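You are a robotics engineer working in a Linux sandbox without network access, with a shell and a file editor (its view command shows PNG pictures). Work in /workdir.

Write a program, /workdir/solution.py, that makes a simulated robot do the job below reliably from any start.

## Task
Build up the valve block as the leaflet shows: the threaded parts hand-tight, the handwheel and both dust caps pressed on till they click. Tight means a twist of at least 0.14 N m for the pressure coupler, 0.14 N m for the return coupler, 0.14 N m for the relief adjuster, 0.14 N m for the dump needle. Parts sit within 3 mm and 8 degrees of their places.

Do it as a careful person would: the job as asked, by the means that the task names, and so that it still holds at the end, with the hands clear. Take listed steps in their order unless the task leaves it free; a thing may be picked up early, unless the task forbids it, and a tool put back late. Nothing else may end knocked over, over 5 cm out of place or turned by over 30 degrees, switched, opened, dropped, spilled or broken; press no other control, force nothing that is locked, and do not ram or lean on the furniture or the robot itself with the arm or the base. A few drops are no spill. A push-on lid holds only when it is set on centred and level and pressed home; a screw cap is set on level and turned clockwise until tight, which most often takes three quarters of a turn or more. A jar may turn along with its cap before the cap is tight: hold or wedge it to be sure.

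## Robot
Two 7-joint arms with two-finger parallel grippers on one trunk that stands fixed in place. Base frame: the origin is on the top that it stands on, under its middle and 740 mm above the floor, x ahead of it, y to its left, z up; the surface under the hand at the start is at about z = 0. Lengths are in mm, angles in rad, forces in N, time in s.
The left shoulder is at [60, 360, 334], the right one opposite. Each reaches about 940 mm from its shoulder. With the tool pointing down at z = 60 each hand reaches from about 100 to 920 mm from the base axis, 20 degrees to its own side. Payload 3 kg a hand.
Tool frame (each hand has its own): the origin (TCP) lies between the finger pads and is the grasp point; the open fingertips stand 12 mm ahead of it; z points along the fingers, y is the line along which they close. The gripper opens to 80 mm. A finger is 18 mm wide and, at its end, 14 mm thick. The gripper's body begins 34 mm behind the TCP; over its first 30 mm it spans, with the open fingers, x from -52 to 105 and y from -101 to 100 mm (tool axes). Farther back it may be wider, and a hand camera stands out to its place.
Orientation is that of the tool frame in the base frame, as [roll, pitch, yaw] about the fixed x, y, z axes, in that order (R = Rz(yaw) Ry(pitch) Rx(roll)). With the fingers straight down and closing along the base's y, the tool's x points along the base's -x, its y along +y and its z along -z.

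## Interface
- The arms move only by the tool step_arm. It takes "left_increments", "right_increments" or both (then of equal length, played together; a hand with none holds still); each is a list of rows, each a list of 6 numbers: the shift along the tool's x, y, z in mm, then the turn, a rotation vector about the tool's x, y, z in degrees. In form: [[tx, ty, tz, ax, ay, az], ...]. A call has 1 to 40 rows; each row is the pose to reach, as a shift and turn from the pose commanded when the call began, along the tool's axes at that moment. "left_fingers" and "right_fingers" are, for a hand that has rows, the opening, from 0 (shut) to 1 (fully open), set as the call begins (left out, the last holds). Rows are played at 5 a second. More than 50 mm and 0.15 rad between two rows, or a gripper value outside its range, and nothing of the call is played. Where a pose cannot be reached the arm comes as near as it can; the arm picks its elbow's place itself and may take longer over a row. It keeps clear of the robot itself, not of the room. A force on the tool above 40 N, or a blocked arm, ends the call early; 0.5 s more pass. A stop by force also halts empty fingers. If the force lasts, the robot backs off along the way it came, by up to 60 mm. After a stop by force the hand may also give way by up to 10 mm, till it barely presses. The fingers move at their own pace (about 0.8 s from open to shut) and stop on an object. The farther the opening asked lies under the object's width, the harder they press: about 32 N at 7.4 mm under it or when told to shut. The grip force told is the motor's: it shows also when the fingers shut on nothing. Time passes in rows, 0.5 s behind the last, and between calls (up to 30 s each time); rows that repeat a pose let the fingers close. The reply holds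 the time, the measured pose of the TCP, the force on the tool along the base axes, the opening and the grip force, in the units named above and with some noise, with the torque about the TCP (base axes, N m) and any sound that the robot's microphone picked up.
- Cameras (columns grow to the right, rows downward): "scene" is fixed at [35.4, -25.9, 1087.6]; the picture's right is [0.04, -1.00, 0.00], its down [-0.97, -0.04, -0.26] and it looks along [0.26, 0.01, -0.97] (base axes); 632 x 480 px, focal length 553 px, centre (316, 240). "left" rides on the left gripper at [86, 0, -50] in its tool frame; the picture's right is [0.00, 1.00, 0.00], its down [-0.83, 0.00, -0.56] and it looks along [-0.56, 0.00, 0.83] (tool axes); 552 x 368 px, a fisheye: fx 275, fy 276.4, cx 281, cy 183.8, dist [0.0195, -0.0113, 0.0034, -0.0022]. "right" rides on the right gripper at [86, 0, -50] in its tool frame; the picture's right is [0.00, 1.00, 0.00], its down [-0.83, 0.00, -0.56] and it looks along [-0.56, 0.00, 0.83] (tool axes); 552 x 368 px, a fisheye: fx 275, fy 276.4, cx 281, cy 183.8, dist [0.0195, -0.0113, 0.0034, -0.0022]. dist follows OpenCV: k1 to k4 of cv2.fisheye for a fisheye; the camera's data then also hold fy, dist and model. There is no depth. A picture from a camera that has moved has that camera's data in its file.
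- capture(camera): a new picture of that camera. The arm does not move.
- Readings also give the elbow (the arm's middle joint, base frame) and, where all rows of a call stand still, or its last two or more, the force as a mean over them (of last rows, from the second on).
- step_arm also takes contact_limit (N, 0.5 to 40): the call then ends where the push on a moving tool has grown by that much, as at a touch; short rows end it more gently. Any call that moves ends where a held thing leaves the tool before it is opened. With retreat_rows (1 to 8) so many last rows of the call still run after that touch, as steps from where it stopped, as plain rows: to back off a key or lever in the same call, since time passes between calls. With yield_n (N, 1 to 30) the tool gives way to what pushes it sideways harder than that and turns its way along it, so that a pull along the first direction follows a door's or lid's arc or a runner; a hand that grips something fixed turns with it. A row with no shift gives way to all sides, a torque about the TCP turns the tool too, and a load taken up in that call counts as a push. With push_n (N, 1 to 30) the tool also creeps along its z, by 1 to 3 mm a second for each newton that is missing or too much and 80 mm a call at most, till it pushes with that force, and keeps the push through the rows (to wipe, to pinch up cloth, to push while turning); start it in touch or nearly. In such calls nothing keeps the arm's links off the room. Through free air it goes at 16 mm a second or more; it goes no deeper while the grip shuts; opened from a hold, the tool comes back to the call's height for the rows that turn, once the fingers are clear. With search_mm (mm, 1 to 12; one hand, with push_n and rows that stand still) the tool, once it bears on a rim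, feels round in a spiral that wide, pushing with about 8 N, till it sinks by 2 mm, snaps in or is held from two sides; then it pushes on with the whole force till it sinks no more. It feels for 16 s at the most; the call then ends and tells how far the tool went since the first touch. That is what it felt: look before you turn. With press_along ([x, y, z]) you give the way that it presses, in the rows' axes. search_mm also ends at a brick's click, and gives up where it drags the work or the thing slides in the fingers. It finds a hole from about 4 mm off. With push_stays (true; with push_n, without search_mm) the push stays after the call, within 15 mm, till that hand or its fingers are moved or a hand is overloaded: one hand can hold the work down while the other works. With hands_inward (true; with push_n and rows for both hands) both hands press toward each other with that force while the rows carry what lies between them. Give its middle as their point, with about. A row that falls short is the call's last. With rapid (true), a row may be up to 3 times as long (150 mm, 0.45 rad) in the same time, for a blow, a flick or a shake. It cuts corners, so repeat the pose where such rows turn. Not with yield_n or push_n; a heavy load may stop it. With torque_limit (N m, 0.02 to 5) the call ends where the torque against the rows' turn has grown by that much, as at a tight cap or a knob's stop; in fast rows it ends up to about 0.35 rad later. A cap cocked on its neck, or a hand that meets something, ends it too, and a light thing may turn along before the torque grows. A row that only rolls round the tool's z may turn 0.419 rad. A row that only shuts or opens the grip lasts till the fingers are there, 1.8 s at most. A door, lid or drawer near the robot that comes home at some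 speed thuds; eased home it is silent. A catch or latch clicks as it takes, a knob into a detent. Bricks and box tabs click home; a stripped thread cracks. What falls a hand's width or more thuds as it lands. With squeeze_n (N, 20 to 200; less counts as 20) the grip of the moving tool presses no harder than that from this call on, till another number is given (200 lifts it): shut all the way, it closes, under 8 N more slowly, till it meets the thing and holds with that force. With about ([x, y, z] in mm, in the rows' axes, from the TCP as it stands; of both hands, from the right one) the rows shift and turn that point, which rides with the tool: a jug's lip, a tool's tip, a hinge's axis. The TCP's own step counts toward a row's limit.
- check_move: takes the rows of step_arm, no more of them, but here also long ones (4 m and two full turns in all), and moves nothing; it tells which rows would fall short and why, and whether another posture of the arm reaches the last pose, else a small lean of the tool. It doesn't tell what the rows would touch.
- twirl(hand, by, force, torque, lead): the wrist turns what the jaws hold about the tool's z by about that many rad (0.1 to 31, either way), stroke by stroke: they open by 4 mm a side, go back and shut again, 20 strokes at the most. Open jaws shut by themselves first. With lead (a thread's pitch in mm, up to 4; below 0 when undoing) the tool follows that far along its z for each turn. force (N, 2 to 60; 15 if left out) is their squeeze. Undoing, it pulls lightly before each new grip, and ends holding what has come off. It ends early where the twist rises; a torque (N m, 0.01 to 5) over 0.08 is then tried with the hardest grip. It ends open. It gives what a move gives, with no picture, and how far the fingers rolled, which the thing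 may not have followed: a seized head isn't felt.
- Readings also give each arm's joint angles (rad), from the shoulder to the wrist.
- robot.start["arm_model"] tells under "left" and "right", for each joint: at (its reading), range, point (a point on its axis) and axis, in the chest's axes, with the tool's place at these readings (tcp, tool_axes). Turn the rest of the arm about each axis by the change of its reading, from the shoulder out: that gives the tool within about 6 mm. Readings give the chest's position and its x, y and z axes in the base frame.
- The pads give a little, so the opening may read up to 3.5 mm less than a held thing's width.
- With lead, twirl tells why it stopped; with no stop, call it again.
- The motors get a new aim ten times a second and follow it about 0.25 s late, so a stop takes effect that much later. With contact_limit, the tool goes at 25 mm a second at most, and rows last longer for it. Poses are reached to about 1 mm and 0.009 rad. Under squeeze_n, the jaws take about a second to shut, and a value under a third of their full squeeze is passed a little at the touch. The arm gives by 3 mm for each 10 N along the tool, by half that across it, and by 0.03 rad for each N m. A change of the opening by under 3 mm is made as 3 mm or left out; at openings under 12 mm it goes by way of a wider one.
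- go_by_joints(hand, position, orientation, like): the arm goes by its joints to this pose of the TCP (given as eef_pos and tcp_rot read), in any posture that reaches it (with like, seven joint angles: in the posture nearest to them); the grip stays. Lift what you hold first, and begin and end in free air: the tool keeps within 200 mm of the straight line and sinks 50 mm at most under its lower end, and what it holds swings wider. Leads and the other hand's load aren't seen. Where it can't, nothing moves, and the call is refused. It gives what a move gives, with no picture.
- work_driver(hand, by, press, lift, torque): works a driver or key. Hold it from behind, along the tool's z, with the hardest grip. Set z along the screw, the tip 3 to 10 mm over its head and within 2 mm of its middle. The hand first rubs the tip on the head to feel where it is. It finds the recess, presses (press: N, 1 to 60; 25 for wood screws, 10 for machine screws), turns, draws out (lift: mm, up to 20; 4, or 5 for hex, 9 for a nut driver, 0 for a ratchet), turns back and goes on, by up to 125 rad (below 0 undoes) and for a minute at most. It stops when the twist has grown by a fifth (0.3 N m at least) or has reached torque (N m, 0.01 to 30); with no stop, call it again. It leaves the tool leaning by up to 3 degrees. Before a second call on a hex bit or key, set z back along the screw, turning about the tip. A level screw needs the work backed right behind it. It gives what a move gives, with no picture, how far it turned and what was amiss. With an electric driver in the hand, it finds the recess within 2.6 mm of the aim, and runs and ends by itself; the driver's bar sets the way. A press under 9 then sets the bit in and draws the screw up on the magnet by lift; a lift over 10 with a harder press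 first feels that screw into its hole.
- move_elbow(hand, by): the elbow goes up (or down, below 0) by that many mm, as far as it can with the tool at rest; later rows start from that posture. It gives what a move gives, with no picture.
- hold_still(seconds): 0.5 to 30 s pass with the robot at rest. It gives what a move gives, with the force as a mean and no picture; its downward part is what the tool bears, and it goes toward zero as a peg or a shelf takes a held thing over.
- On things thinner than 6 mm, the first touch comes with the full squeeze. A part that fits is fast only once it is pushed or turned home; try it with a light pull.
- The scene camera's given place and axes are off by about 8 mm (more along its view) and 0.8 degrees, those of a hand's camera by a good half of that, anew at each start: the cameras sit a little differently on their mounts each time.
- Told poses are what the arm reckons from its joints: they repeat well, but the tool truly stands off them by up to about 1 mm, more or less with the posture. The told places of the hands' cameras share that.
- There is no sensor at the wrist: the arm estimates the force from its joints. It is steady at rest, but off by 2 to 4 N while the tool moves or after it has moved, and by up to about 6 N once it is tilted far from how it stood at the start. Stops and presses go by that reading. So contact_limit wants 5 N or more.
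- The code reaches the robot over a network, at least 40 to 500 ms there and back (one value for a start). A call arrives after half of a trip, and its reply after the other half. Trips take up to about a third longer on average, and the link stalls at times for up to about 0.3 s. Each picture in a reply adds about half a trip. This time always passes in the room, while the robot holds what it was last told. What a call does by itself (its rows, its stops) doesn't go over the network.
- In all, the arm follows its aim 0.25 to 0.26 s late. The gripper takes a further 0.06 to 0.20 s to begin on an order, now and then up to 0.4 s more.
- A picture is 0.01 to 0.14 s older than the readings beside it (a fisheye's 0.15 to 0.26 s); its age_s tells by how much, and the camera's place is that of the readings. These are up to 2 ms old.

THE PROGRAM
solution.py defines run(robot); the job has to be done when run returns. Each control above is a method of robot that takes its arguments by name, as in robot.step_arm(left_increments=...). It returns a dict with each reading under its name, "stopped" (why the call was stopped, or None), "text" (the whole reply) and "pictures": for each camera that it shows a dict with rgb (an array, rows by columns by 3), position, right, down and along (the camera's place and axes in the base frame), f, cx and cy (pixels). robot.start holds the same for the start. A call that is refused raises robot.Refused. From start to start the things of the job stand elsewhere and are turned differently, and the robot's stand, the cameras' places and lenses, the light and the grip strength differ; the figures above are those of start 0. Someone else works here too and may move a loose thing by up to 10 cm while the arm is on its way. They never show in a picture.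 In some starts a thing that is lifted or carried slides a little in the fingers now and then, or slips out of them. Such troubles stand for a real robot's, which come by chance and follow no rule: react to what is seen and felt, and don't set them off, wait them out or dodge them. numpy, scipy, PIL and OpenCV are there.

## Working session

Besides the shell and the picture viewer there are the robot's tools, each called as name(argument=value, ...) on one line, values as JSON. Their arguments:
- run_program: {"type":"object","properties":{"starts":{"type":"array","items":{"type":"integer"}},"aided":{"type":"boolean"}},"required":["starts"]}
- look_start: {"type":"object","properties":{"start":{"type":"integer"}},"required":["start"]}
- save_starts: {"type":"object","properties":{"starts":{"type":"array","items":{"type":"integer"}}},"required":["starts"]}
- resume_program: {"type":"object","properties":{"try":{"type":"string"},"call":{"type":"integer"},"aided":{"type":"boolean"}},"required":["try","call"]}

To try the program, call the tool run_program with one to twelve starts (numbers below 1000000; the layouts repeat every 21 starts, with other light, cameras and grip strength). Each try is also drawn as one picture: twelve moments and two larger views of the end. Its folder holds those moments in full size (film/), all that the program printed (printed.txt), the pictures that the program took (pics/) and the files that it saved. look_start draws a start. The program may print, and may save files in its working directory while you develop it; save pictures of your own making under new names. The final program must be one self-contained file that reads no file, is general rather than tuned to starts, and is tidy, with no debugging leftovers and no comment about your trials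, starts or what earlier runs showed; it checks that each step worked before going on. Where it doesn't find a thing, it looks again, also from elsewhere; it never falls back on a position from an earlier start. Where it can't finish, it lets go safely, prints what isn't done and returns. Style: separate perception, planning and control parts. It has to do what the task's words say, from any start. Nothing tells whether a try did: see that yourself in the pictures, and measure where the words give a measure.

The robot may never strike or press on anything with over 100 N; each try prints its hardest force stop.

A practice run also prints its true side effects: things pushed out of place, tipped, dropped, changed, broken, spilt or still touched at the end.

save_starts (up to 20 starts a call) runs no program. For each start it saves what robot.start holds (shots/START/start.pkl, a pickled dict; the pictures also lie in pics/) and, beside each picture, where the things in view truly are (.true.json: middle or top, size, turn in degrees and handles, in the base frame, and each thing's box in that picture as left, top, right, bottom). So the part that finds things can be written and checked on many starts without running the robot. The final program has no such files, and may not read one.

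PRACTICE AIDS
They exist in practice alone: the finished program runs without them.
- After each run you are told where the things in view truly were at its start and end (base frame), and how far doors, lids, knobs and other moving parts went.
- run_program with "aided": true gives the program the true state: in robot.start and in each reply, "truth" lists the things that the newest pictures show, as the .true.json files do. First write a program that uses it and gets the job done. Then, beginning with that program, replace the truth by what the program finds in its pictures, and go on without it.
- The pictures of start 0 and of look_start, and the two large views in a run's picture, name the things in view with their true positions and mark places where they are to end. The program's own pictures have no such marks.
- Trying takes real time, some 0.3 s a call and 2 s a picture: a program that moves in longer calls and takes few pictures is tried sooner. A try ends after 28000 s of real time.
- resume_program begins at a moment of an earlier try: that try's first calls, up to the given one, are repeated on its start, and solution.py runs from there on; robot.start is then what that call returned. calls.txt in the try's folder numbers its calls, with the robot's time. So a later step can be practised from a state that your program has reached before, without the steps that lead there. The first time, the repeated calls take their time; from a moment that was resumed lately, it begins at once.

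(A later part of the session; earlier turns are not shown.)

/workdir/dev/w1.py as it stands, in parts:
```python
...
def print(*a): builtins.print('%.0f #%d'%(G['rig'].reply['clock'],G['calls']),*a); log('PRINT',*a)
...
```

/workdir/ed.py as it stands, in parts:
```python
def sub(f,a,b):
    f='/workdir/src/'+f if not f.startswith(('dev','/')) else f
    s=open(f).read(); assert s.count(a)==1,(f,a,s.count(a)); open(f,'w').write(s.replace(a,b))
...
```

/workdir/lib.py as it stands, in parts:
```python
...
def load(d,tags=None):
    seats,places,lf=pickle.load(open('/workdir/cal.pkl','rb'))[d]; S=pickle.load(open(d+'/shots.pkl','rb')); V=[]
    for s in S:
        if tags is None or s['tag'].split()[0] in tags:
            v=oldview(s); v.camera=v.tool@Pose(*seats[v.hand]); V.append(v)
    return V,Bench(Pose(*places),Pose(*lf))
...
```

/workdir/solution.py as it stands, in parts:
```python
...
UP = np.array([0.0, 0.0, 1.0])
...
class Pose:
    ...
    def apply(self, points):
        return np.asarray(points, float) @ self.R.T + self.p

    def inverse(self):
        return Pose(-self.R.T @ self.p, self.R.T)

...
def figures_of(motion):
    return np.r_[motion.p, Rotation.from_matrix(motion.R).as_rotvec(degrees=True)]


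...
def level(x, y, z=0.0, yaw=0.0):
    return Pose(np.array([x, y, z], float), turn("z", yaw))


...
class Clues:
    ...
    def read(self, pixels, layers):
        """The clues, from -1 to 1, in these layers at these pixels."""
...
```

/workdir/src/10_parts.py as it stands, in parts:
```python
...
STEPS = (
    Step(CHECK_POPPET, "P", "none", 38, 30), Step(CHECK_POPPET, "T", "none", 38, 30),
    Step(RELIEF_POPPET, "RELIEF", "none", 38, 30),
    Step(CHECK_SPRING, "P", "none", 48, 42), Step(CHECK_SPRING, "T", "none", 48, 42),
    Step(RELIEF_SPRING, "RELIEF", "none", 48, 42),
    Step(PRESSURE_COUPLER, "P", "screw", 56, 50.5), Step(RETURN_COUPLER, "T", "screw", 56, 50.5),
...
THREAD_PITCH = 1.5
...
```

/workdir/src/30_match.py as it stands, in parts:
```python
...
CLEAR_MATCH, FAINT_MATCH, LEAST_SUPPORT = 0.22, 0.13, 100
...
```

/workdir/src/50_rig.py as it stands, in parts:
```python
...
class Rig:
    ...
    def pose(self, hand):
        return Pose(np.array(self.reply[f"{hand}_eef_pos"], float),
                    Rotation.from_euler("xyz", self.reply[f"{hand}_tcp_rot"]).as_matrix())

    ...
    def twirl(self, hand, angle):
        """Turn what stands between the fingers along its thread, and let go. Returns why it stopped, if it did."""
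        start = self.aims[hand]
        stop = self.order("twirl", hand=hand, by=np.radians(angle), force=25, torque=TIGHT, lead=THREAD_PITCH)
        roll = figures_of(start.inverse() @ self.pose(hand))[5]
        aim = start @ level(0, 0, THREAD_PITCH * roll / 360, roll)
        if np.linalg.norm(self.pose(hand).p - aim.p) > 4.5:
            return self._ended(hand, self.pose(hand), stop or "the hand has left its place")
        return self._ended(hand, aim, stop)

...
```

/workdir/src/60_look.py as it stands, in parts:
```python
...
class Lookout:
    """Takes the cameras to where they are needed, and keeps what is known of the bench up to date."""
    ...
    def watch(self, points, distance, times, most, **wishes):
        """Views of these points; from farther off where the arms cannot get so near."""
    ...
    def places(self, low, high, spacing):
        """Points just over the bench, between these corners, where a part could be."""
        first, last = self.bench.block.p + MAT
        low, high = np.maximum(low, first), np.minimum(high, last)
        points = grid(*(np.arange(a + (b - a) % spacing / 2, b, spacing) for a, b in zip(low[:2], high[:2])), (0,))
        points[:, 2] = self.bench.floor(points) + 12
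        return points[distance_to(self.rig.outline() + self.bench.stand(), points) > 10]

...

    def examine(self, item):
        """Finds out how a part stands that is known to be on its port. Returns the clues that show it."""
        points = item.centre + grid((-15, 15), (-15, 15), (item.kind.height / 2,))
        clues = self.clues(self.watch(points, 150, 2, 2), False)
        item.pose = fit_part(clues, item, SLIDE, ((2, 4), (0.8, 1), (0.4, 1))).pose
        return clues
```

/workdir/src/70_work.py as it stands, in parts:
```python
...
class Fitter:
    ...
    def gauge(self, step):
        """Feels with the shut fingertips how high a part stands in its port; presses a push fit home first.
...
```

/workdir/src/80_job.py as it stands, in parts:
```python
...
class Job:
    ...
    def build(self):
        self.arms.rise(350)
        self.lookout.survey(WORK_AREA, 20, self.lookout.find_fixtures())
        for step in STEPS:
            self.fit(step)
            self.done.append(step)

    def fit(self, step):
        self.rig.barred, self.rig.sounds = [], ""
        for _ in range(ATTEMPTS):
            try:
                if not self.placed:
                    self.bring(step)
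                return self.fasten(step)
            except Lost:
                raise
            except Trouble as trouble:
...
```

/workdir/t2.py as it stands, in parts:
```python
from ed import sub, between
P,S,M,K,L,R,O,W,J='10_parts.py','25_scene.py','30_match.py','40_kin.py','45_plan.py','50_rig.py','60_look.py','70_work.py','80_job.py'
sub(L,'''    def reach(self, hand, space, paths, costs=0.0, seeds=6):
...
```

```bash
cd /workdir && awk -v a=686 -v b=695 '{c=$2; sub("#","",c); if (c+0>=a && c+0<=b) print}' runs/033_start114/log.txt | cut -c1-200; echo; awk -v a=505 -v b=660 '{c=$2; sub("#","",c); if (c+0>=a && c+0<=b) print}' runs/033_start115/log.txt | grep -v "   step_arm" | cut -c1-200; echo; awk -v a=570 -v b=640 '{c=$2; sub("#","",c); if (c+0>=a && c+0<=b) print}' runs/033_start117/log.txt | grep -v "   step_arm" | cut -c1-260
```

```text
 1630.6 #686     step_arm right [  33.  -606.8   84.9] yaw58 w 34.9 F [-1.3, -2.4, 0.1] M [0.09, -0.19, -0.15]   
 1631.9 #688 confirm dump needle c[  50.5 -578.8   28. ] tilt0.0 m0.49 s1735
 1633.7 #689     step_arm right [  34.5 -604.3   81.2] yaw58 w 34.9 F [-0.8, -1.6, -0.3] M [-0.02, -0.04, -0.1]   
 1634.9 #690     step_arm right [  36.8 -599.7   74.7] yaw58 w 34.9 F [0.1, -1.1, -0.3] M [-0.08, 0.01, -0.1]   
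 1637.4 #691     step_arm right [  49.1 -581.5   46.9] yaw58 w 34.9 F [-0.7, -0.9, 1.3] M [-0.21, -0.23, -0.05]   
 1637.4 #691 LOWERED short 0.3 miss [-0.2  0.2 -0.3]
 1638.7 #692     step_arm right [  49.  -581.7   47. ] yaw58 w 23.2 F [-0.5, -1.1, 1.4] M [-0.21, -0.24, -0.05]   
 1640.1 #693     step_arm right [  49.  -581.7   47. ] yaw58 w 34.3 F [-0.8, -0.9, 1.2] M [-0.22, -0.23, -0.05]   
 1643.0 #694     step_arm right [  15.2 -634.5  124.9] yaw58 w 34.3 F [-0.4, -1.1, -1.8] M [-0.1, 0.06, -0.29]   
 1643.0 #694 PRINT dump needle at DUMP: the fingers did not close on the dump needle as they should

  954.4 #505 LOWERED short 0.0 miss [ 0.3 -0.1 -0. ]
  958.3 #507 set_down
  966.1 #512   !! step_arm right the part slipped out of the fingers [ 486.8 -442.6   65.8] [-0.12, 0.27, -0.01, 2.57, 1.16, 0.27, 1.11] 0
  967.4 #513 PRINT return coupler at T: the part slipped out of the fingers
  969.2 #514 ===== return coupler at T
  992.2 #531 searched return coupler ['return coupler c[ 434.3 -479.4   13. ] tilt97.0 m0.44 s3100']
 1005.0 #538 inspect return coupler c[ 433.9 -479.4   13. ] tilt97.0 m0.50 s2058
 1005.0 #538 plan ('right', 'pitch 20>77', 'w18.0 o36.7 cost 0.6 1.1 tot 3.0', 'to', [323.0, -219.0, 105.0]) cpu 83
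 1013.7 #544 confirm return coupler c[ 434.2 -479.4   13. ] tilt97.0 m0.48 s2978
 1018.2 #547 LOWERED short -0.1 miss [-0.5  0.8  0.1]
 1022.1 #549 insert
 1032.4 #556 HELD right return coupler c[ 318.9 -216.1  120.3] tilt0.2 m0.00 s0 pitch 77 drift [-0.   0.2 -0. ] yaw -31
 1036.5 #559 LOWERED short 19.7 miss [-19.3  -0.3  -4.1]
 1041.2 #563 LOWERED short 19.9 miss [-19.4  -0.2  -4.6]
 1046.0 #567 LOWERED short 19.7 miss [-19.3  -0.3  -4.2]
 1050.9 #571 LOWERED short 19.7 miss [-19.2  -0.5  -4.6]
 1055.8 #575 LOWERED short 19.9 miss [-19.4   0.3  -4.6]
 1060.6 #579 LOWERED short 19.6 miss [-19.1   0.3  -4.4]
 1065.2 #583 LOWERED short 19.6 miss [-19.2  -0.7  -3.9]
 1070.0 #587 LOWERED short 19.6 miss [-18.9   0.1  -5.3]
 1074.9 #591 LOWERED short 19.8 miss [-19.2   0.4  -4.9]
 1079.9 #595 LOWERED short 19.7 miss [-19.2  -0.5  -4.5]
 1084.7 #599 LOWERED short 19.8 miss [-19.4  -0.   -4. ]
 1088.9 #601 PRINT return coupler at T: the return coupler at T does not go in
 1088.9 #601 set_down
 1102.5 #607 LOWERED short 3.4 miss [ 1.4 -0.1 -3.1]
 1105.9 #609 ===== return coupler at T
 1113.7 #616 inspect return coupler c[ 479.7 -449.    13. ] tilt97.0 m0.49 s2129
 1113.7 #616 plan ('right', 'pitch 15>82', 'w18.0 o36.7 cost 0.6 0.8 tot 3.0', 'to', [322.0, -219.0, 105.0]) cpu 85
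 1121.6 #622 confirm return coupler c[ 480.  -449.3   13. ] tilt97.0 m0.48 s2995
 1126.2 #625 LOWERED short -0.3 miss [-0.5 -1.1  0.3]
 1130.0 #627 insert
 1138.6 #633 HELD right return coupler c[ 319.1 -216.3  120.3] tilt0.1 m0.00 s0 pitch 82 drift [-0.2  0.  -0.5] yaw 120
 1145.0 #636 LOWERED short 0.3 miss [ 0.4 -0.5  0.3]
 1149.0 #638 ===== return coupler at T
 1149.0 #638 screw
 1175.6 #646     twirl left [ 317.8 -216.4   95.1] yaw30 w 37.6 F [1.0, 0.3, -1.7] M [-0.22, 0.03, 0.02] {'fingers rolled': 2.094, 'strokes': 2}  
 1185.6 #648     twirl left [ 318.3 -216.1   94.4] yaw30 w 37.6 F [-0.6, -2.1, -0.1] M [0.19, -0.03, 0.04] {'fingers rolled': 2.094, 'strokes': 2}  
 1195.9 #650     twirl left [ 318.7 -215.8   93.9] yaw30 w 37.6 F [-1.2, 0.8, -2.2] M [-0.23, -0.22, 0.01] {'fingers rolled': 2.094, 'strokes': 2}  
 1205.8 #652     twirl left [ 318.  -216.3   93.8] yaw30 w 37.6 F [-1.1, 1.0, -0.7] M [-0.07, -0.11, 0.05] {'fingers rolled': 2.094, 'strokes': 2}  
 1215.6 #654     twirl left [ 317.8 -216.1   93. ] yaw30 w 37.6 F [0.0, 1.2, -0.9] M [-0.19, 0.09, -0.06] {'fingers rolled': 2.094, 'strokes': 2}  
 1225.5 #656     twirl left [ 318.5 -215.8   92.6] yaw30 w 37.6 F [-0.3, 0.9, -0.7] M [-0.12, 0.11, -0.06] {'fingers rolled': 2.094, 'strokes': 2}  
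 1235.4 #658     twirl left [ 318.4 -215.8   92.3] yaw30 w 36.6 F [-0.6, 1.1, -1.3] M [-0.18, -0.15, 0.07] {'fingers rolled': 2.094, 'strokes': 2}  
 1245.4 #660     twirl left [ 318.4 -216.1   91.6] yaw30 w 37.6 F [-0.7, 0.5, -1.6] M [-0.04, -0.01, 0.13] {'fingers rolled': 2.094, 'strokes': 2}  

 1087.5 #570 inspect relief adjuster c[ 179.5 -164.8   16. ] tilt90.0 m0.68 s2457
 1087.5 #570 plan ('left', 'pitch 0>90', 'w32.0 o52.8 cost 0.0 2.8 tot 5.2', 'to', [262.0, -94.0, 90.0]) cpu 67
 1097.1 #575 confirm relief adjuster c[ 179.8 -164.8   16. ] tilt90.0 m0.69 s3675
 1101.3 #578 LOWERED short -0.8 miss [-0.6 -0.   0.8]
 1105.0 #580 insert
 1109.6 #583 CHECK SHORT left [261.9 -94.   90. ] [ 1.   0.3 -0. ] left hand would fall short: row 4, 5, 6 (row 4: the arm would meet the robot's body; short by 22.0 mm and 0.0 rad; no clear posture reaches the last pose from here; it does with the tool turned
 1110.8 #585 CHECK SHORT left [261.9 -94.   90. ] [ 1.   0.3 -0. ] left hand would fall short: row 4, 5, 6 (row 4: the arm would meet the robot's body; short by 23.0 mm and 0.0 rad; no clear posture reaches the last pose from here; it does with the tool turned
 1111.8 #587 CHECK SHORT left [261.9 -94.   90. ] [ 1.   0.3 -0. ] left hand would fall short: row 4, 5, 6 (row 4: the arm would meet the robot's body; short by 23.0 mm and 0.0 rad; no clear posture reaches the last pose from here; it does with the tool turned
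 1112.8 #589 CHECK SHORT left [261.9 -94.   90. ] [ 1.   0.3 -0. ] left hand would fall short: row 4, 5, 6 (row 4: the arm would meet the robot's body; short by 23.0 mm and 0.0 rad; no clear posture reaches the last pose from here; it does with the tool turned
 1113.8 #591 CHECK SHORT left [261.9 -94.   90. ] [ 1.   0.3 -0. ] left hand would fall short: row 4, 5, 6 (row 4: the arm would meet the robot's body; short by 23.0 mm and 0.0 rad; no clear posture reaches the last pose from here; it does with the tool turned
 1114.8 #593 CHECK SHORT left [261.9 -94.   90. ] [ 1.   0.3 -0. ] left hand would fall short: row 4, 5, 6 (row 4: the arm would meet the robot's body; short by 23.0 mm and 0.0 rad; no clear posture reaches the last pose from here; it does with the tool turned
 1115.8 #595 CHECK SHORT left [261.9 -94.   90. ] [ 1.   0.3 -0. ] left hand would fall short: row 4, 5, 6 (row 4: the arm would meet the robot's body; short by 23.0 mm and 0.0 rad; no clear posture reaches the last pose from here; it does with the tool turned
 1116.8 #597 CHECK SHORT left [261.9 -94.   90. ] [ 1.   0.3 -0. ] left hand would fall short: row 4, 5, 6 (row 4: the arm would meet the robot's body; short by 23.0 mm and 0.0 rad; no clear posture reaches the last pose from here; it does with the tool turned
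 1116.8 #597 PRINT relief adjuster at RELIEF: found no way for the hand to its work
 1116.8 #597 set_down
 1127.9 #603 LOWERED short -0.1 miss [-0.3  0.5  0.1]
 1131.5 #605 ===== relief adjuster at RELIEF
 1143.7 #614 inspect relief adjuster c[418.8 266.4  16. ] tilt90.0 m0.71 s2779
 1143.7 #614 plan ('right', 'pitch 13>77', 'w32.0 o52.8 cost 0.2 1.7 tot 4.4', 'to', [262.0, -94.0, 90.0]) cpu 81
 1188.5 #626 confirm relief adjuster c[419.1 266.4  16. ] tilt90.0 m0.71 s4061
 1192.5 #629 LOWERED short -0.6 miss [-0.   0.1  0.6]
 1196.7 #631 insert
 1204.3 #637 HELD right relief adjuster c[261.7 -94.1 111.3] tilt0.1 m0.00 s0 pitch 77 drift [-0.2  0.  -0.3] yaw -75
 1210.1 #640 LOWERED short 0.9 miss [1.  0.1 0.2]
```

```bash
cd /workdir && awk -v a=549 -v b=566 '{c=$2; sub("#","",c); if (c+0>=a && c+0<=b) print}' runs/033_start115/log.txt | cut -c1-220; grep "block \[" runs/033_start115/log.txt; ls runs/033_start115/pics | sed -n 1,200p | tr '\n' ' ' | cut -c1-1500; python - <<'EOF'
import pickle
M=pickle.load(open('/workdir/runs/033_start115/meta.pkl','rb'))
for i,m in enumerate(M):
    if 545<m['call']<560: print(i,m['call'],m['hand'],m['tool'],m['leaflet'],[(n,p[0].round()) for n,p in m['loose']])
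EOF
```

```text
 1022.1 #549     step_arm right [ 468.6 -442.8   95.2] yaw-133 w 17.2 F [-1.5, 2.0, 1.5] M [0.01, -0.13, 0.14]   
 1022.1 #549 insert
 1031.2 #554     step_arm right [ 323.6 -218.7  141.3] yaw-31 w 17.2 F [-2.1, 1.3, 1.0] M [0.33, -0.25, -0.16]   
 1032.4 #556 HELD right return coupler c[ 318.9 -216.1  120.3] tilt0.2 m0.00 s0 pitch 77 drift [-0.   0.2 -0. ] yaw -31
 1033.7 #557     step_arm right [ 323.5 -218.9  136.4] yaw-31 w 17.2 F [-2.4, -0.3, 2.5] M [0.2, -0.57, -0.37]   
 1034.7 #558     step_arm right [ 323.2 -218.7  129. ] yaw-31 w 17.2 F [-1.1, 2.1, 1.3] M [0.18, -0.39, 0.12]   
 1036.5 #559     step_arm right [ 323.1 -218.3  125.1] yaw-31 w 17.2 F [-0.8, 1.8, 5.6] M [-0.11, -0.51, 0.17]  stopped in row 5 (right hand): contact 
 1036.5 #559 LOWERED short 19.7 miss [-19.3  -0.3  -4.1]
 1037.4 #560     step_arm right [ 323.  -218.6  129.5] yaw-31 w 17.2 F [-1.7, 1.3, 1.5] M [0.14, -0.44, 0.01]   
 1038.3 #561     step_arm right [ 324.7 -218.4  136. ] yaw-31 w 17.2 F [-0.6, 1.0, 2.2] M [0.16, -0.46, -0.18]   
 1039.3 #562     step_arm right [ 323.5 -217.8  129.3] yaw-31 w 17.2 F [-0.7, 0.8, 1.8] M [0.21, -0.38, -0.01]   
 1041.2 #563     step_arm right [ 324.5 -218.1  125.3] yaw-31 w 17.2 F [-2.4, 0.2, 6.1] M [0.2, -0.4, -0.19]  stopped in row 6 (right hand): contact 
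 1041.2 #563 LOWERED short 19.9 miss [-19.4  -0.2  -4.6]
 1042.2 #564     step_arm right [ 324.2 -217.9  129.2] yaw-31 w 17.2 F [-2.7, 1.6, 1.6] M [0.1, -0.47, -0.11]   
 1043.1 #565     step_arm right [ 322.4 -218.9  136.4] yaw-31 w 17.2 F [0.5, -0.3, 0.7] M [0.24, -0.12, 0.04]   
 1044.1 #566     step_arm right [ 321.8 -218.2  128.6] yaw-31 w 17.2 F [-1.5, 1.4, 3.8] M [0.15, -0.47, 0.05]   
  111.8 #66 block [ 290.7 -180.     0. ] leaflet [482.5 -81.5   0. ]
000_left.json 000_left.png 000_right.json 000_right.png 000_scene.json 000_scene.png 009_right.json 009_right.png 014_right.json 014_right.png 022_left.json 022_left.png 026_left.json 026_left.png 029_left.json 029_left.png 033_left.json 033_left.png 037_left.json 037_left.png 042_left.json 042_left.png 046_left.json 046_left.png 054_left.json 054_left.png 064_right.json 064_right.png 068_right.json 068_right.png 071_right.json 071_right.png 076_right.json 076_right.png 080_right.json 080_right.png 084_right.json 084_right.png 088_right.json 088_right.png 091_right.json 091_right.png 095_right.json 095_right.png 099_right.json 099_right.png 1027_right.json 1027_right.png 1032_right.json 1032_right.png 103_right.json 103_right.png 1040_right.json 1040_right.png 1050_right.json 1050_right.png 108_right.json 108_right.png 111_right.json 111_right.png 115_right.json 115_right.png 118_right.json 118_right.png 122_right.json 122_right.png 125_right.json 125_right.png 129_right.json 129_right.png 132_right.json 132_right.png 135_right.json 135_right.png 139_right.json 139_right.png 146_left.json 146_left.png 149_left.json 149_left.png 154_left.json 154_left.png 160_left.json 160_left.png 163_left.json 163_left.png 167_left.json 167_left.png 170_left.json 170_left.png 175_left.json 175_left.png 187_left.json 187_left.png 209_left.json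 209_left.png 215_left.json 215_left.png 222_left.json 222_left.png 232_left.json 232_left.png 254_left.json 254_left.png 258_left.json 258_left.png 269
78 556 right (array([ 323.5, -218.7,  141.6]), array([[ 0.18890655, -0.49760365, -0.84658426],
       [-0.11272323, -0.86739589,  0.48468324],
       [-0.97550386,  0.00386987, -0.21994826]])) (array([482.48808792, -81.47731302,   0.        ]), array([[ 0.99708774, -0.07626292,  0.        ],
       [ 0.07626292,  0.99708774,  0.        ],
       [ 0.        ,  0.        ,  1.        ]])) [('return dust cap', array([ 424., -338.,    0.])), ('dump handwheel', array([212., 237.,   0.])), ('pressure dust cap', array([ 166., -530.,    0.])), ('relief adjuster', array([ 258., -597.,    0.])), ('dump needle', array([ 117., -118.,    0.]))]
```

```bash
cd /workdir && cat > t3.py <<'EOF'
from ed import sub, between
P,S,M,K,L,R,O,W,J='10_parts.py','25_scene.py','30_match.py','40_kin.py','45_plan.py','50_rig.py','60_look.py','70_work.py','80_job.py'
sub(R,'''        roll = figures_of(start.inverse() @ self.pose(hand))[5]
        aim = start @ level(0, 0, THREAD_PITCH * roll / 360, roll)
''','''        advance = THREAD_PITCH * self.reply.get("fingers rolled", 0) / (2 * np.pi)
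        aim = start @ level(0, 0, advance, figures_of(start.inverse() @ self.pose(hand))[5])
''')
sub(O,'''    def examine(self, item):''','''    def unseen(self, items):
        """Those of these parts on the block that a new look does not show at their places."""
        tops = np.array([item.pose.apply((item.kind.height + 3) * UP) for item in items])
        clues = self.clues(self.watch(tops, 170, 2, 3), False)
        return [item for item in items if refit(clues, item).match < FAINT_MATCH]

    def examine(self, item):''')
sub(J,'''            self.done.append(step)

''','''            self.done.append(step)
        self.look_over()

    def look_over(self):
        """Strikes off a step whose part, the topmost at its port, is at the end neither seen nor felt there."""
        steps = dict(zip(self.bench.fitted, STEPS))
        for item in self.lookout.unseen(list({step.port: item for item, step in steps.items()}.values())):
            if self.fitter.gauge(steps[item]) is None:
                self.done.remove(steps[item])

''')
EOF
python t3.py && cat >> dev/w1.py <<'EOF'
_unseen=Lookout.unseen
def unseen(s,items):
    global refit
    old=refit
    def rf(c,i,*a):
        r=old(c,i,*a); print('LOOK',i.kind.name,'m%.2f'%r.match,r.centre-i.centre,len(c)); return r
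    refit=rf
    try: return _unseen(s,items)
    finally: refit=old
Lookout.unseen=unseen
EOF
cat src/*.py dev/w1.py > solution.py; awk 'length>120' src/*.py
```

```text
(no output)
```

run_program(starts=[120,121,122,123,124,125,135,127])

```text
start 120: the program ran to its end; ended at 1978 s after 920 calls; force stops 0; side effects: none; picture: runs/034_start120/film.png
truly, at the start (base frame, mm): check poppet middle [383.0, 13.0, 21.0], turned 19.0 degrees; check spring middle [403.0, -60.0, 16.0], turned -22.0 degrees; check poppet middle [405.0, -170.0, 21.0], turned -167.0 degrees; check spring middle [319.0, -66.0, 26.0], turned -99.0 degrees; relief poppet middle [414.0, -21.0, 21.0], turned 172.0 degrees; relief spring middle [426.0, 108.0, 16.0], turned -106.0 degrees; pressure coupler middle [256.0, -545.0, 33.0], turned 91.0 degrees; return coupler middle [150.0, -190.0, 13.0], turned -71.0 degrees; relief adjuster middle [408.0, -290.0, 19.0], turned 52.0 degrees; dump needle middle [202.0, -608.0, 28.0], turned 111.0 degrees; pressure dust cap middle [174.0, -281.0, 9.0], turned -47.0 degrees; return dust cap middle [396.0, -376.0, 12.0], turned -167.0 degrees; dump handwheel middle [381.0, 198.0, 9.0], turned -65.0 degrees; leaflet middle [586.0, -145.0, 133.0], turned -102.0 degrees; coupler board middle [290.0, -415.0, 12.0], turned -90.0 degrees
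truly, at the end (base frame, mm): pressure coupler middle [318.0, -144.0, 83.0], turned 179.0 degrees; return coupler middle [318.0, -216.0, 78.0], turned 179.0 degrees; relief adjuster middle [262.0, -144.0, 69.0], turned 69.0 degrees; dump needle middle [262.0, -216.0, 70.0], turned -162.0 degrees; pressure dust cap middle [318.0, -144.0, 117.0], turned -43.0 degrees; return dust cap middle [318.0, -216.0, 101.0], turned -137.0 degrees; dump handwheel middle [262.0, -216.0, 95.0], turned -141.0 degrees
1971 #916 LOOK pressure dust cap m0.84 [0.6 0.  0. ] 3
1971 #916 LOOK return dust cap m0.83 [ 0.  -0.6  0. ] 3
1971 #916 LOOK relief adjuster m0.79 [-0.3 -0.3  0. ] 3
1971 #916 LOOK dump handwheel m0.81 [-0.3 -0.6  0. ] 3
1978 #918 The valve block is built up.
1978 #918 cpu 148 mem 579

start 121: the program ran to its end; ended at 1841 s after 851 calls; force stops 0; side effects: none; picture: runs/034_start121/film.png
truly, at the start (base frame, mm): check poppet middle [401.0, 44.0, 21.0], turned -133.0 degrees; check spring middle [432.0, 193.0, 16.0], turned 18.0 degrees; check poppet middle [196.0, 42.0, 21.0], turned 179.0 degrees; check spring middle [180.0, -42.0, 16.0], turned 124.0 degrees; relief poppet middle [407.0, -35.0, 21.0], turned 46.0 degrees; relief spring middle [322.0, -188.0, 26.0], turned -51.0 degrees; pressure coupler middle [153.0, -159.0, 33.0], turned -153.0 degrees; return coupler middle [313.0, -495.0, 28.0], turned 32.0 degrees; relief adjuster middle [415.0, -359.0, 19.0], turned -70.0 degrees; dump needle middle [174.0, -271.0, 28.0], turned 19.0 degrees; pressure dust cap middle [184.0, -352.0, 9.0], turned 31.0 degrees; return dust cap middle [200.0, -435.0, 12.0], turned 16.0 degrees; dump handwheel middle [292.0, 403.0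, 9.0], turned 57.0 degrees; leaflet middle [552.0, -82.0, 133.0], turned -92.0 degrees; coupler board middle [290.0, -315.0, 12.0], turned -90.0 degrees; poppet board middle [290.0, 155.0, 10.0], turned -90.0 degrees
truly, at the end (base frame, mm): pressure coupler middle [318.0, -44.0, 83.0], turned -120.0 degrees; return coupler middle [318.0, -116.0, 78.0], turned 93.0 degrees; relief adjuster middle [262.0, -44.0, 69.0], turned -39.0 degrees; pressure dust cap middle [318.0, -44.0, 119.0], turned 41.0 degrees; return dust cap middle [318.0, -116.0, 100.0], turned 23.0 degrees; dump handwheel middle [262.0, -116.0, 95.0], turned -7.0 degrees
1831 #842 LOOK pressure dust cap m0.80 [ 1.2 -1.8  0. ] 3
1831 #842 LOOK return dust cap m0.74 [0.  0.3 0. ] 3
1831 #842 LOOK relief adjuster m0.78 [0.  0.3 0. ] 3
1831 #842 LOOK dump handwheel m0.81 [ 0.  -0.6  0. ] 3
1841 #845 The valve block is built up.
1841 #845 cpu 120 mem 566

start 122: the program ran to its end; ended at 1780 s after 832 calls; force stops 0; side effects: none; picture: runs/034_start122/film.png
truly, at the start (base frame, mm): check poppet middle [296.0, 318.0, 21.0], turned -14.0 degrees; check spring middle [166.0, -143.0, 16.0], turned -68.0 degrees; check poppet middle [428.0, 51.0, 21.0], turned 101.0 degrees; check spring middle [176.0, 256.0, 16.0], turned -132.0 degrees; relief poppet middle [138.0, 78.0, 21.0], turned -25.0 degrees; relief spring middle [193.0, 295.0, 16.0], turned 11.0 degrees; pressure coupler middle [391.0, -1.0, 33.0], turned -143.0 degrees; return coupler middle [413.0, -377.0, 28.0], turned 141.0 degrees; relief adjuster middle [419.0, -286.0, 19.0], turned -65.0 degrees; dump needle middle [96.0, -193.0, 28.0], turned 66.0 degrees; pressure dust cap middle [385.0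, -463.0, 9.0], turned 172.0 degrees; dump handwheel middle [95.0, -26.0, 9.0], turned -157.0 degrees; leaflet middle [575.0, -121.0, 133.0], turned -84.0 degrees; poppet board middle [290.0, 155.0, 10.0], turned -90.0 degrees
truly, at the end (base frame, mm): pressure coupler middle [318.0, -44.0, 83.0], turned -172.0 degrees; return coupler middle [318.0, -116.0, 78.0], turned -174.0 degrees; relief adjuster middle [262.0, -44.0, 69.0], turned -85.0 degrees; dump needle middle [262.0, -116.0, 70.0], turned 38.0 degrees; pressure dust cap middle [318.0, -44.0, 119.0], turned -113.0 degrees; return dust cap middle [318.0, -116.0, 100.0], turned -104.0 degrees; dump handwheel middle [262.0, -116.0, 95.0], turned -148.0 degrees
1771 #829 LOOK pressure dust cap m0.78 [ 0.3 -0.6  0. ] 2
1771 #829 LOOK return dust cap m0.81 [ 0.3 -0.3  0. ] 2
1771 #829 LOOK relief adjuster m0.14 [0.  0.3 0. ] 2
1771 #829 LOOK dump handwheel m0.79 [-0.6 -0.9  0. ] 2
1780 #832 The valve block is built up.
1780 #832 cpu 171 mem 569

start 123: the program ran to its end; ended at 1849 s after 825 calls; force stops 1, the hardest at 40 N; side effects: none; picture: runs/034_start123/film.png
truly, at the start (base frame, mm): check poppet middle [298.0, 436.0, 21.0], turned 163.0 degrees; check spring middle [132.0, 214.0, 16.0], turned 106.0 degrees; check poppet middle [356.0, 21.0, 31.0], turned -169.0 degrees; check spring middle [144.0, -33.0, 16.0], turned 115.0 degrees; relief poppet middle [175.0, 154.0, 21.0], turned -68.0 degrees; relief spring middle [348.0, 131.0, 26.0], turned -157.0 degrees; pressure coupler middle [419.0, -153.0, 33.0], turned 159.0 degrees; return coupler middle [330.0, -377.0, 28.0], turned 155.0 degrees; relief adjuster middle [207.0, -369.0, 19.0], turned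 -155.0 degrees; dump needle middle [259.0, -423.0, 28.0], turned -65.0 degrees; pressure dust cap middle [124.0, -187.0, 9.0], turned -89.0 degrees; return dust cap middle [425.0, -84.0, 12.0], turned 8.0 degrees; dump handwheel middle [390.0, 293.0, 9.0], turned -150.0 degrees; leaflet middle [597.0, 74.0, 133.0], turned -81.0 degrees; coupler board middle [290.0, -215.0, 12.0], turned -90.0 degrees; poppet board middle [290.0, 255.0, 10.0], turned -90.0 degrees
truly, at the end (base frame, mm): pressure coupler middle [318.0, 56.0, 83.0], turned -152.0 degrees; return coupler middle [318.0, -16.0, 78.0], turned 170.0 degrees; relief adjuster middle [262.0, 56.0, 69.0], turned -166.0 degrees; dump needle middle [262.0, -16.0, 70.0], turned -18.0 degrees; pressure dust cap middle [318.0, 56.0, 117.0], turned -74.0 degrees; return dust cap middle [318.0, -16.0, 101.0], turned 38.0 degrees; dump handwheel middle [262.0, -16.0, 95.0], turned 136.0 degrees
1840 #813 LOOK pressure dust cap m0.79 [ 0.  -0.3  0. ] 3
1840 #813 LOOK return dust cap m0.82 [0. 0. 0.] 3
1840 #813 LOOK relief adjuster m0.71 [0. 0. 0.] 3
1840 #813 LOOK dump handwheel m0.79 [-0.3 -0.3  0. ] 3
1849 #816 The valve block is built up.
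1849 #816 cpu 101 mem 567

start 124: the program ran to its end; ended at 1733 s after 843 calls; force stops 0; side effects: none; picture: runs/034_start124/film.png
truly, at the start (base frame, mm): check poppet middle [168.0, 56.0, 21.0], turned 45.0 degrees; check spring middle [263.0, 222.0, 16.0], turned -70.0 degrees; check poppet middle [437.0, -16.0, 21.0], turned 61.0 degrees; check spring middle [183.0, 133.0, 16.0], turned 133.0 degrees; relief poppet middle [361.0, -232.0, 31.0], turned -156.0 degrees; relief spring middle [375.0, 5.0, 16.0], turned -117.0 degrees; pressure coupler middle [397.0, -494.0, 33.0], turned -65.0 degrees; return coupler middle [398.0, -592.0, 28.0], turned 118.0 degrees; relief adjuster middle [294.0, -314.0, 16.0], turned -180.0 degrees; dump needle middle [124.0, -157.0, 28.0], turned -80.0 degrees; pressure dust cap middle [181.0, -247.0, 9.0], turned -2.0 degrees; return dust cap middle [427.0, -419.0, 12.0], turned -44.0 degrees; dump handwheel middle [160.0, -44.0, 9.0], turned -5.0 degrees; leaflet middle [606.0, -162.0, 133.0], turned -81.0 degrees; coupler board middle [290.0, -415.0, 12.0], turned -90.0 degrees; poppet board middle [290.0, 55.0, 10.0], turned -90.0 degrees
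truly, at the end (base frame, mm): pressure coupler middle [318.0, -144.0, 83.0], turned -2.0 degrees; return coupler middle [318.0, -216.0, 78.0], turned 88.0 degrees; relief adjuster middle [262.0, -144.0, 69.0], turned -118.0 degrees; dump needle middle [262.0, -216.0, 70.0], turned 0.0 degrees; pressure dust cap middle [318.0, -144.0, 119.0], turned 13.0 degrees; return dust cap middle [318.0, -216.0, 101.0], turned -147.0 degrees; dump handwheel middle [262.0, -216.0, 95.0], turned 10.0 degrees
1726 #839 LOOK pressure dust cap m0.83 [-0.6 -0.3  0. ] 3
1726 #839 LOOK return dust cap m0.81 [-0.6 -0.3  0. ] 3
1726 #839 LOOK relief adjuster m0.71 [0. 0. 0.] 3
1726 #839 LOOK dump handwheel m0.80 [-0.9 -0.3  0. ] 3
1733 #842 The valve block is built up.
1733 #842 cpu 98 mem 307

start 125: the program ran to its end; ended at 1825 s after 870 calls; force stops 0; side effects: none; picture: runs/034_start125/film.png
truly, at the start (base frame, mm): check poppet middle [393.0, 302.0, 21.0], turned -19.0 degrees; check spring middle [482.0, 527.0, 16.0], turned 171.0 degrees; check poppet middle [187.0, 448.0, 21.0], turned -52.0 degrees; check spring middle [43.0, 190.0, 16.0], turned 156.0 degrees; relief poppet middle [383.0, 219.0, 21.0], turned -114.0 degrees; relief spring middle [401.0, 65.0, 16.0], turned 130.0 degrees; pressure coupler middle [234.0, -266.0, 33.0], turned 70.0 degrees; return coupler middle [148.0, 10.0, 28.0], turned -77.0 degrees; relief adjuster middle [230.0, -216.0, 19.0], turned 78.0 degrees; dump needle middle [388.0, -228.0, 28.0], turned -32.0 degrees; pressure dust cap middle [306.0, -279.0, 9.0], turned 78.0 degrees; return dust cap middle [88.0, 3.0, 12.0], turned -83.0 degrees; dump handwheel middle [474.0, 343.0, 9.0], turned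 -137.0 degrees; leaflet middle [565.0, 1.0, 133.0], turned -96.0 degrees; poppet board middle [290.0, 355.0, 10.0], turned -90.0 degrees; coupler board middle [290.0, -115.0, 12.0], turned -90.0 degrees
truly, at the end (base frame, mm): pressure coupler middle [318.0, 156.0, 83.0], turned 130.0 degrees; return coupler middle [318.0, 84.0, 78.0], turned -92.0 degrees; relief adjuster middle [262.0, 156.0, 69.0], turned 20.0 degrees; pressure dust cap middle [318.0, 156.0, 119.0], turned 98.0 degrees; return dust cap middle [318.0, 84.0, 100.0], turned -89.0 degrees; dump handwheel middle [262.0, 84.0, 95.0], turned 178.0 degrees
1818 #868 LOOK pressure dust cap m0.79 [0.  0.6 0. ] 2
1818 #868 LOOK return dust cap m0.77 [0.6 0.  0. ] 2
1818 #868 LOOK relief adjuster m0.32 [0.6 0.3 0. ] 2
1818 #868 LOOK dump handwheel m0.79 [ 0.  -0.6  0. ] 2
1825 #870 The valve block is built up.
1825 #870 cpu 117 mem 564

start 135: the program ran to its end; ended at 2296 s after 981 calls; force stops 0; side effects: none; picture: runs/034_start135/film.png
truly, at the start (base frame, mm): check poppet middle [60.0, -81.0, 21.0], turned -11.0 degrees; check spring middle [336.0, -88.0, 16.0], turned 21.0 degrees; check poppet middle [54.0, -148.0, 21.0], turned -23.0 degrees; check spring middle [376.0, -271.0, 16.0], turned -179.0 degrees; relief poppet middle [340.0, -353.0, 21.0], turned 3.0 degrees; relief spring middle [407.0, -181.0, 16.0], turned 1.0 degrees; pressure coupler middle [126.0, -234.0, 33.0], turned -75.0 degrees; return coupler middle [105.0, -606.0, 28.0], turned 27.0 degrees; relief adjuster middle [274.0, -669.0, 19.0], turned -153.0 degrees; dump needle middle [50.0, -580.0, 28.0], turned 26.0 degrees; pressure dust cap middle [206.0, -618.0, 9.0], turned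 -39.0 degrees; return dust cap middle [413.0, -535.0, 12.0], turned -26.0 degrees; dump handwheel middle [133.0, -168.0, 9.0], turned 43.0 degrees; leaflet middle [553.0, -255.0, 133.0], turned -97.0 degrees; coupler board middle [240.0, -465.0, 12.0], turned -90.0 degrees; poppet board middle [240.0, 5.0, 10.0], turned -90.0 degrees
truly, at the end (base frame, mm): pressure coupler middle [268.0, -194.0, 83.0], turned -59.0 degrees; return coupler middle [268.0, -266.0, 78.0], turned 123.0 degrees; relief adjuster middle [212.0, -194.0, 69.0], turned -45.0 degrees; dump needle middle [212.0, -266.0, 70.0], turned 99.0 degrees; pressure dust cap middle [268.0, -194.0, 119.0], turned 30.0 degrees; return dust cap middle [268.0, -266.0, 101.0], turned 46.0 degrees; dump handwheel middle [212.0, -266.0, 95.0], turned -119.0 degrees
1016 #512 return coupler at T: the part slipped out of the fingers
1288 #619 relief adjuster at RELIEF: the part slipped out of the fingers
2012 #820 dump handwheel at DUMP: the hand did not get all the way down to the dump handwheel
2287 #963 LOOK pressure dust cap m0.80 [0.  0.3 0. ] 3
2287 #963 LOOK return dust cap m0.83 [0. 0. 0.] 3
2287 #963 LOOK relief adjuster m0.55 [0. 0. 0.] 3
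2287 #963 LOOK dump handwheel m0.79 [ 0.  -0.3  0. ] 3
2296 #965 The valve block is built up.
2296 #965 cpu 235 mem 582

start 127: the program ran to its end; ended at 1772 s after 885 calls; force stops 0; side effects: none; picture: runs/034_start127/film.png
truly, at the start (base frame, mm): check poppet middle [128.0, 115.0, 21.0], turned -166.0 degrees; check spring middle [264.0, 50.0, 26.0], turned 174.0 degrees; check poppet middle [361.0, -67.0, 31.0], turned -152.0 degrees; check spring middle [423.0, 80.0, 16.0], turned 175.0 degrees; relief poppet middle [107.0, -31.0, 21.0], turned -39.0 degrees; relief spring middle [195.0, 88.0, 8.0], turned -108.0 degrees; pressure coupler middle [158.0, 24.0, 33.0], turned 179.0 degrees; return coupler middle [400.0, -24.0, 28.0], turned 177.0 degrees; relief adjuster middle [324.0, -448.0, 19.0], turned 131.0 degrees; dump needle middle [510.0, -371.0, 28.0], turned 92.0 degrees; pressure dust cap middle [75.0, -95.0, 9.0], turned 168.0 degrees; return dust cap middle [176.0, -231.0, 12.0], turned 59.0 degrees; dump handwheel middle [445.0, 297.0, 9.0], turned 76.0 degrees; leaflet middle [580.0, -86.0, 133.0], turned -96.0 degrees; poppet board middle [290.0, 205.0, 10.0], turned -90.0 degrees; coupler board middle [290.0, -265.0, 12.0], turned -90.0 degrees
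truly, at the end (base frame, mm): pressure coupler middle [318.0, 6.0, 83.0], turned -178.0 degrees; return coupler middle [318.0, -66.0, 78.0], turned 162.0 degrees; relief adjuster middle [262.0, 6.0, 69.0], turned -168.0 degrees; pressure dust cap middle [318.0, 6.0, 119.0], turned -147.0 degrees; return dust cap middle [318.0, -66.0, 100.0], turned 88.0 degrees; dump handwheel middle [262.0, -66.0, 95.0], turned -14.0 degrees
258 #156 check poppet at P: the part slipped out of the fingers
1764 #879 LOOK pressure dust cap m0.81 [ 0.3 -0.3  0. ] 3
1764 #879 LOOK return dust cap m0.83 [0. 0. 0.] 3
1764 #879 LOOK relief adjuster m0.76 [0.  0.3 0. ] 3
1764 #879 LOOK dump handwheel m0.81 [ 0.  -0.3  0. ] 3
1772 #882 The valve block is built up.
1772 #882 cpu 99 mem 390
```

```bash
cd /workdir && grep -h "GAUGE pressure dust cap\|GAUGE return dust cap\|GAUGE dump handwheel" runs/02[2-9]*/log.txt | grep -v "true None" | awk '{$1="";$2="";print}' | sed 's/, \[[-0-9., ]*\])//' | awk '{print $2,$3,$4,$(NF-2),$(NF-1),$NF}' | sort | uniq -c; for s in 120 121; do awk '/===== pressure dust cap/{f++} /===== return dust/{f=0} f==2' runs/034_start$s/log.txt | cut -c1-170; done; grep "40 N" runs/034_start123/log.txt | cut -c1-200; ls runs/034_start120/pics | sort -n | tail -2
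```

```text
      1 dump handwheel at ([60.0, 77.0], 180
     23 dump handwheel at ([86.0, 103.0], 0
      1 pressure dust cap ([0.0, 18.0], 180
      7 pressure dust cap ([108.0, 126.0], 0
     15 pressure dust cap ([110.0, 128.0], 0
      2 pressure dust cap ([116.0, 134.0], 180
     13 return dust cap ([88.0, 111.0], 0
      7 return dust cap ([90.0, 113.0], 0
 1841.4 #847 ===== pressure dust cap at P
 1841.4 #847 gauge
 1845.7 #851     step_arm left [ 317.2 -143.3  167.8] yaw-15 w 0.0 F [0.1, -2.1, -1.9] M [0.26, -0.25, 0.13]   
 1848.0 #852     step_arm left [ 317.9 -143.   143.9] yaw-15 w 0.0 F [-1.5, -3.4, -2.3] M [0.4, -0.34, 0.17]   
 1851.6 #853     step_arm left [ 318.1 -143.6  139.3] yaw-15 w 0.0 F [1.8, -1.9, 0.6] M [0.36, -0.05, 0.1]  stopped in row 15 (left hand): contact 
 1857.4 #854     step_arm left [ 317.5 -143.9  138.1] yaw-15 w 0.0 F [1.3, -0.8, 1.7] M [0.23, -0.01, 0.09] {'heard': 'snap'} stopped in row 26 (left hand): contact 
 1858.7 #855     step_arm left [ 317.5 -143.4  167.5] yaw-15 w 0.0 F [0.9, -1.0, -4.3] M [0.2, -0.12, -0.2]   
 1858.7 #855 GAUGE pressure dust cap at P 108.1 home 108.5 true None
 1688.5 #773 ===== pressure dust cap at P
 1688.5 #773 gauge
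 1693.0 #777     step_arm left [318.4 -43.7 167.9] yaw15 w 0.0 F [-0.9, -0.9, 0.8] M [0.17, -0.05, 0.0]   
 1695.3 #778     step_arm left [318.2 -43.6 144. ] yaw15 w 0.0 F [-0.7, -1.0, 0.1] M [0.22, -0.02, 0.09]   
 1698.8 #779     step_arm left [318.6 -44.1 139.7] yaw15 w 0.0 F [-1.0, -0.6, 1.6] M [0.2, -0.03, -0.03] {'heard': 'snap'} stopped in row 14 (left hand): contact 
 1704.5 #780     step_arm left [318.5 -44.1 139.6] yaw15 w 0.0 F [-1.1, -1.3, 1.5] M [0.31, -0.01, 0.04]  stopped in row 25 (left hand): contact 
 1705.8 #781     step_arm left [318.  -43.8 167.6] yaw15 w 0.0 F [-0.6, -0.9, -4.1] M [0.14, -0.14, -0.07]   
 1705.8 #781 GAUGE pressure dust cap at P 109.6 home 108.5 true None
 1687.6 #726     step_arm left [262.4 -16.1 115.6] yaw-60 w 0.0 F [-1.1, -0.4, 1.5] M [-0.06, -0.17, 0.09] {'heard': 'snap'} stopped in row 14 (left hand): the force on the tool passed its limit at 40
987_right.json
987_right.png
```

```bash
cd /workdir && ls && ls src && cat src/*.py > solution.py && python3 -c "import ast;ast.parse(open('solution.py').read());print('ok')" && wc solution.py && grep -n -i -E "trial|start [0-9]|earlier run|debug|TODO|open\(|pickle|truth" solution.py
```

```text
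__pycache__
b1.py
b2.py
b3.py
b4.py
b5.py
c1.py
c10.py
c2.py
c3.py
c4.py
c5.py
c6.py
c7.py
c8.py
c9.py
cal.pkl
cases.pkl
dev
e1.py
e10.py
e11.py
e12.py
e13.py
e14.py
e2.py
e3.py
e4.py
e5.py
e6.py
e7.py
e8.py
e9.py
ed.py
g1.py
g2.py
g3.py
g4.py
held.pkl
k1.pkl
k1.py
k10.py
k11.pkl
k11.py
k12.py
k13.py
k14.py
k15.py
k16.py
k2.py
k3.py
k4.py
k5.py
k6.py
k7.py
k8.py
k9.py
layouts.pkl
lib.py
m1.py
m2.py
m3.py
m4.py
m5.py
m6.py
mc1.pkl
mc2.pkl
o0.pkl
o1.pkl
o1.txt
o2.txt
p1.py
p10.py
p11.py
p2.py
p3.py
p4.py
p5.py
p6.py
p7.py
p8.py
p9.py
pics
prof.py
r1.pkl
r1.py
r2.py
runs
sheet.py
shots
show.py
solution.py
solution_018.py
solution_030.py
src
src_017
src_020
src_028
src_029
src_old
start0
t1.py
t10.py
t11.py
t12.py
t13.py
t14.py
t15.py
t16.py
t17.py
t18.py
t19.py
t2.py
t20.py
t21.py
t3.py
t4.py
t5.py
t6.py
t7.py
t8.py
t9.py
tints.pkl
v
00_head.py
10_parts.py
20_view.py
25_scene.py
30_match.py
40_kin.py
45_plan.py
50_rig.py
60_look.py
70_work.py
80_job.py
ok
  2408  14801 123971 solution.py
564:        def misses(trial):
566:                                   for view, pose, (points, normals, targets, _) in zip(views, place(trial), pulls)])
639:        block, trial = unpack(figures)
640:        return [(view.tool @ trial[view.hand]).inverse() @ block for view in views]
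```

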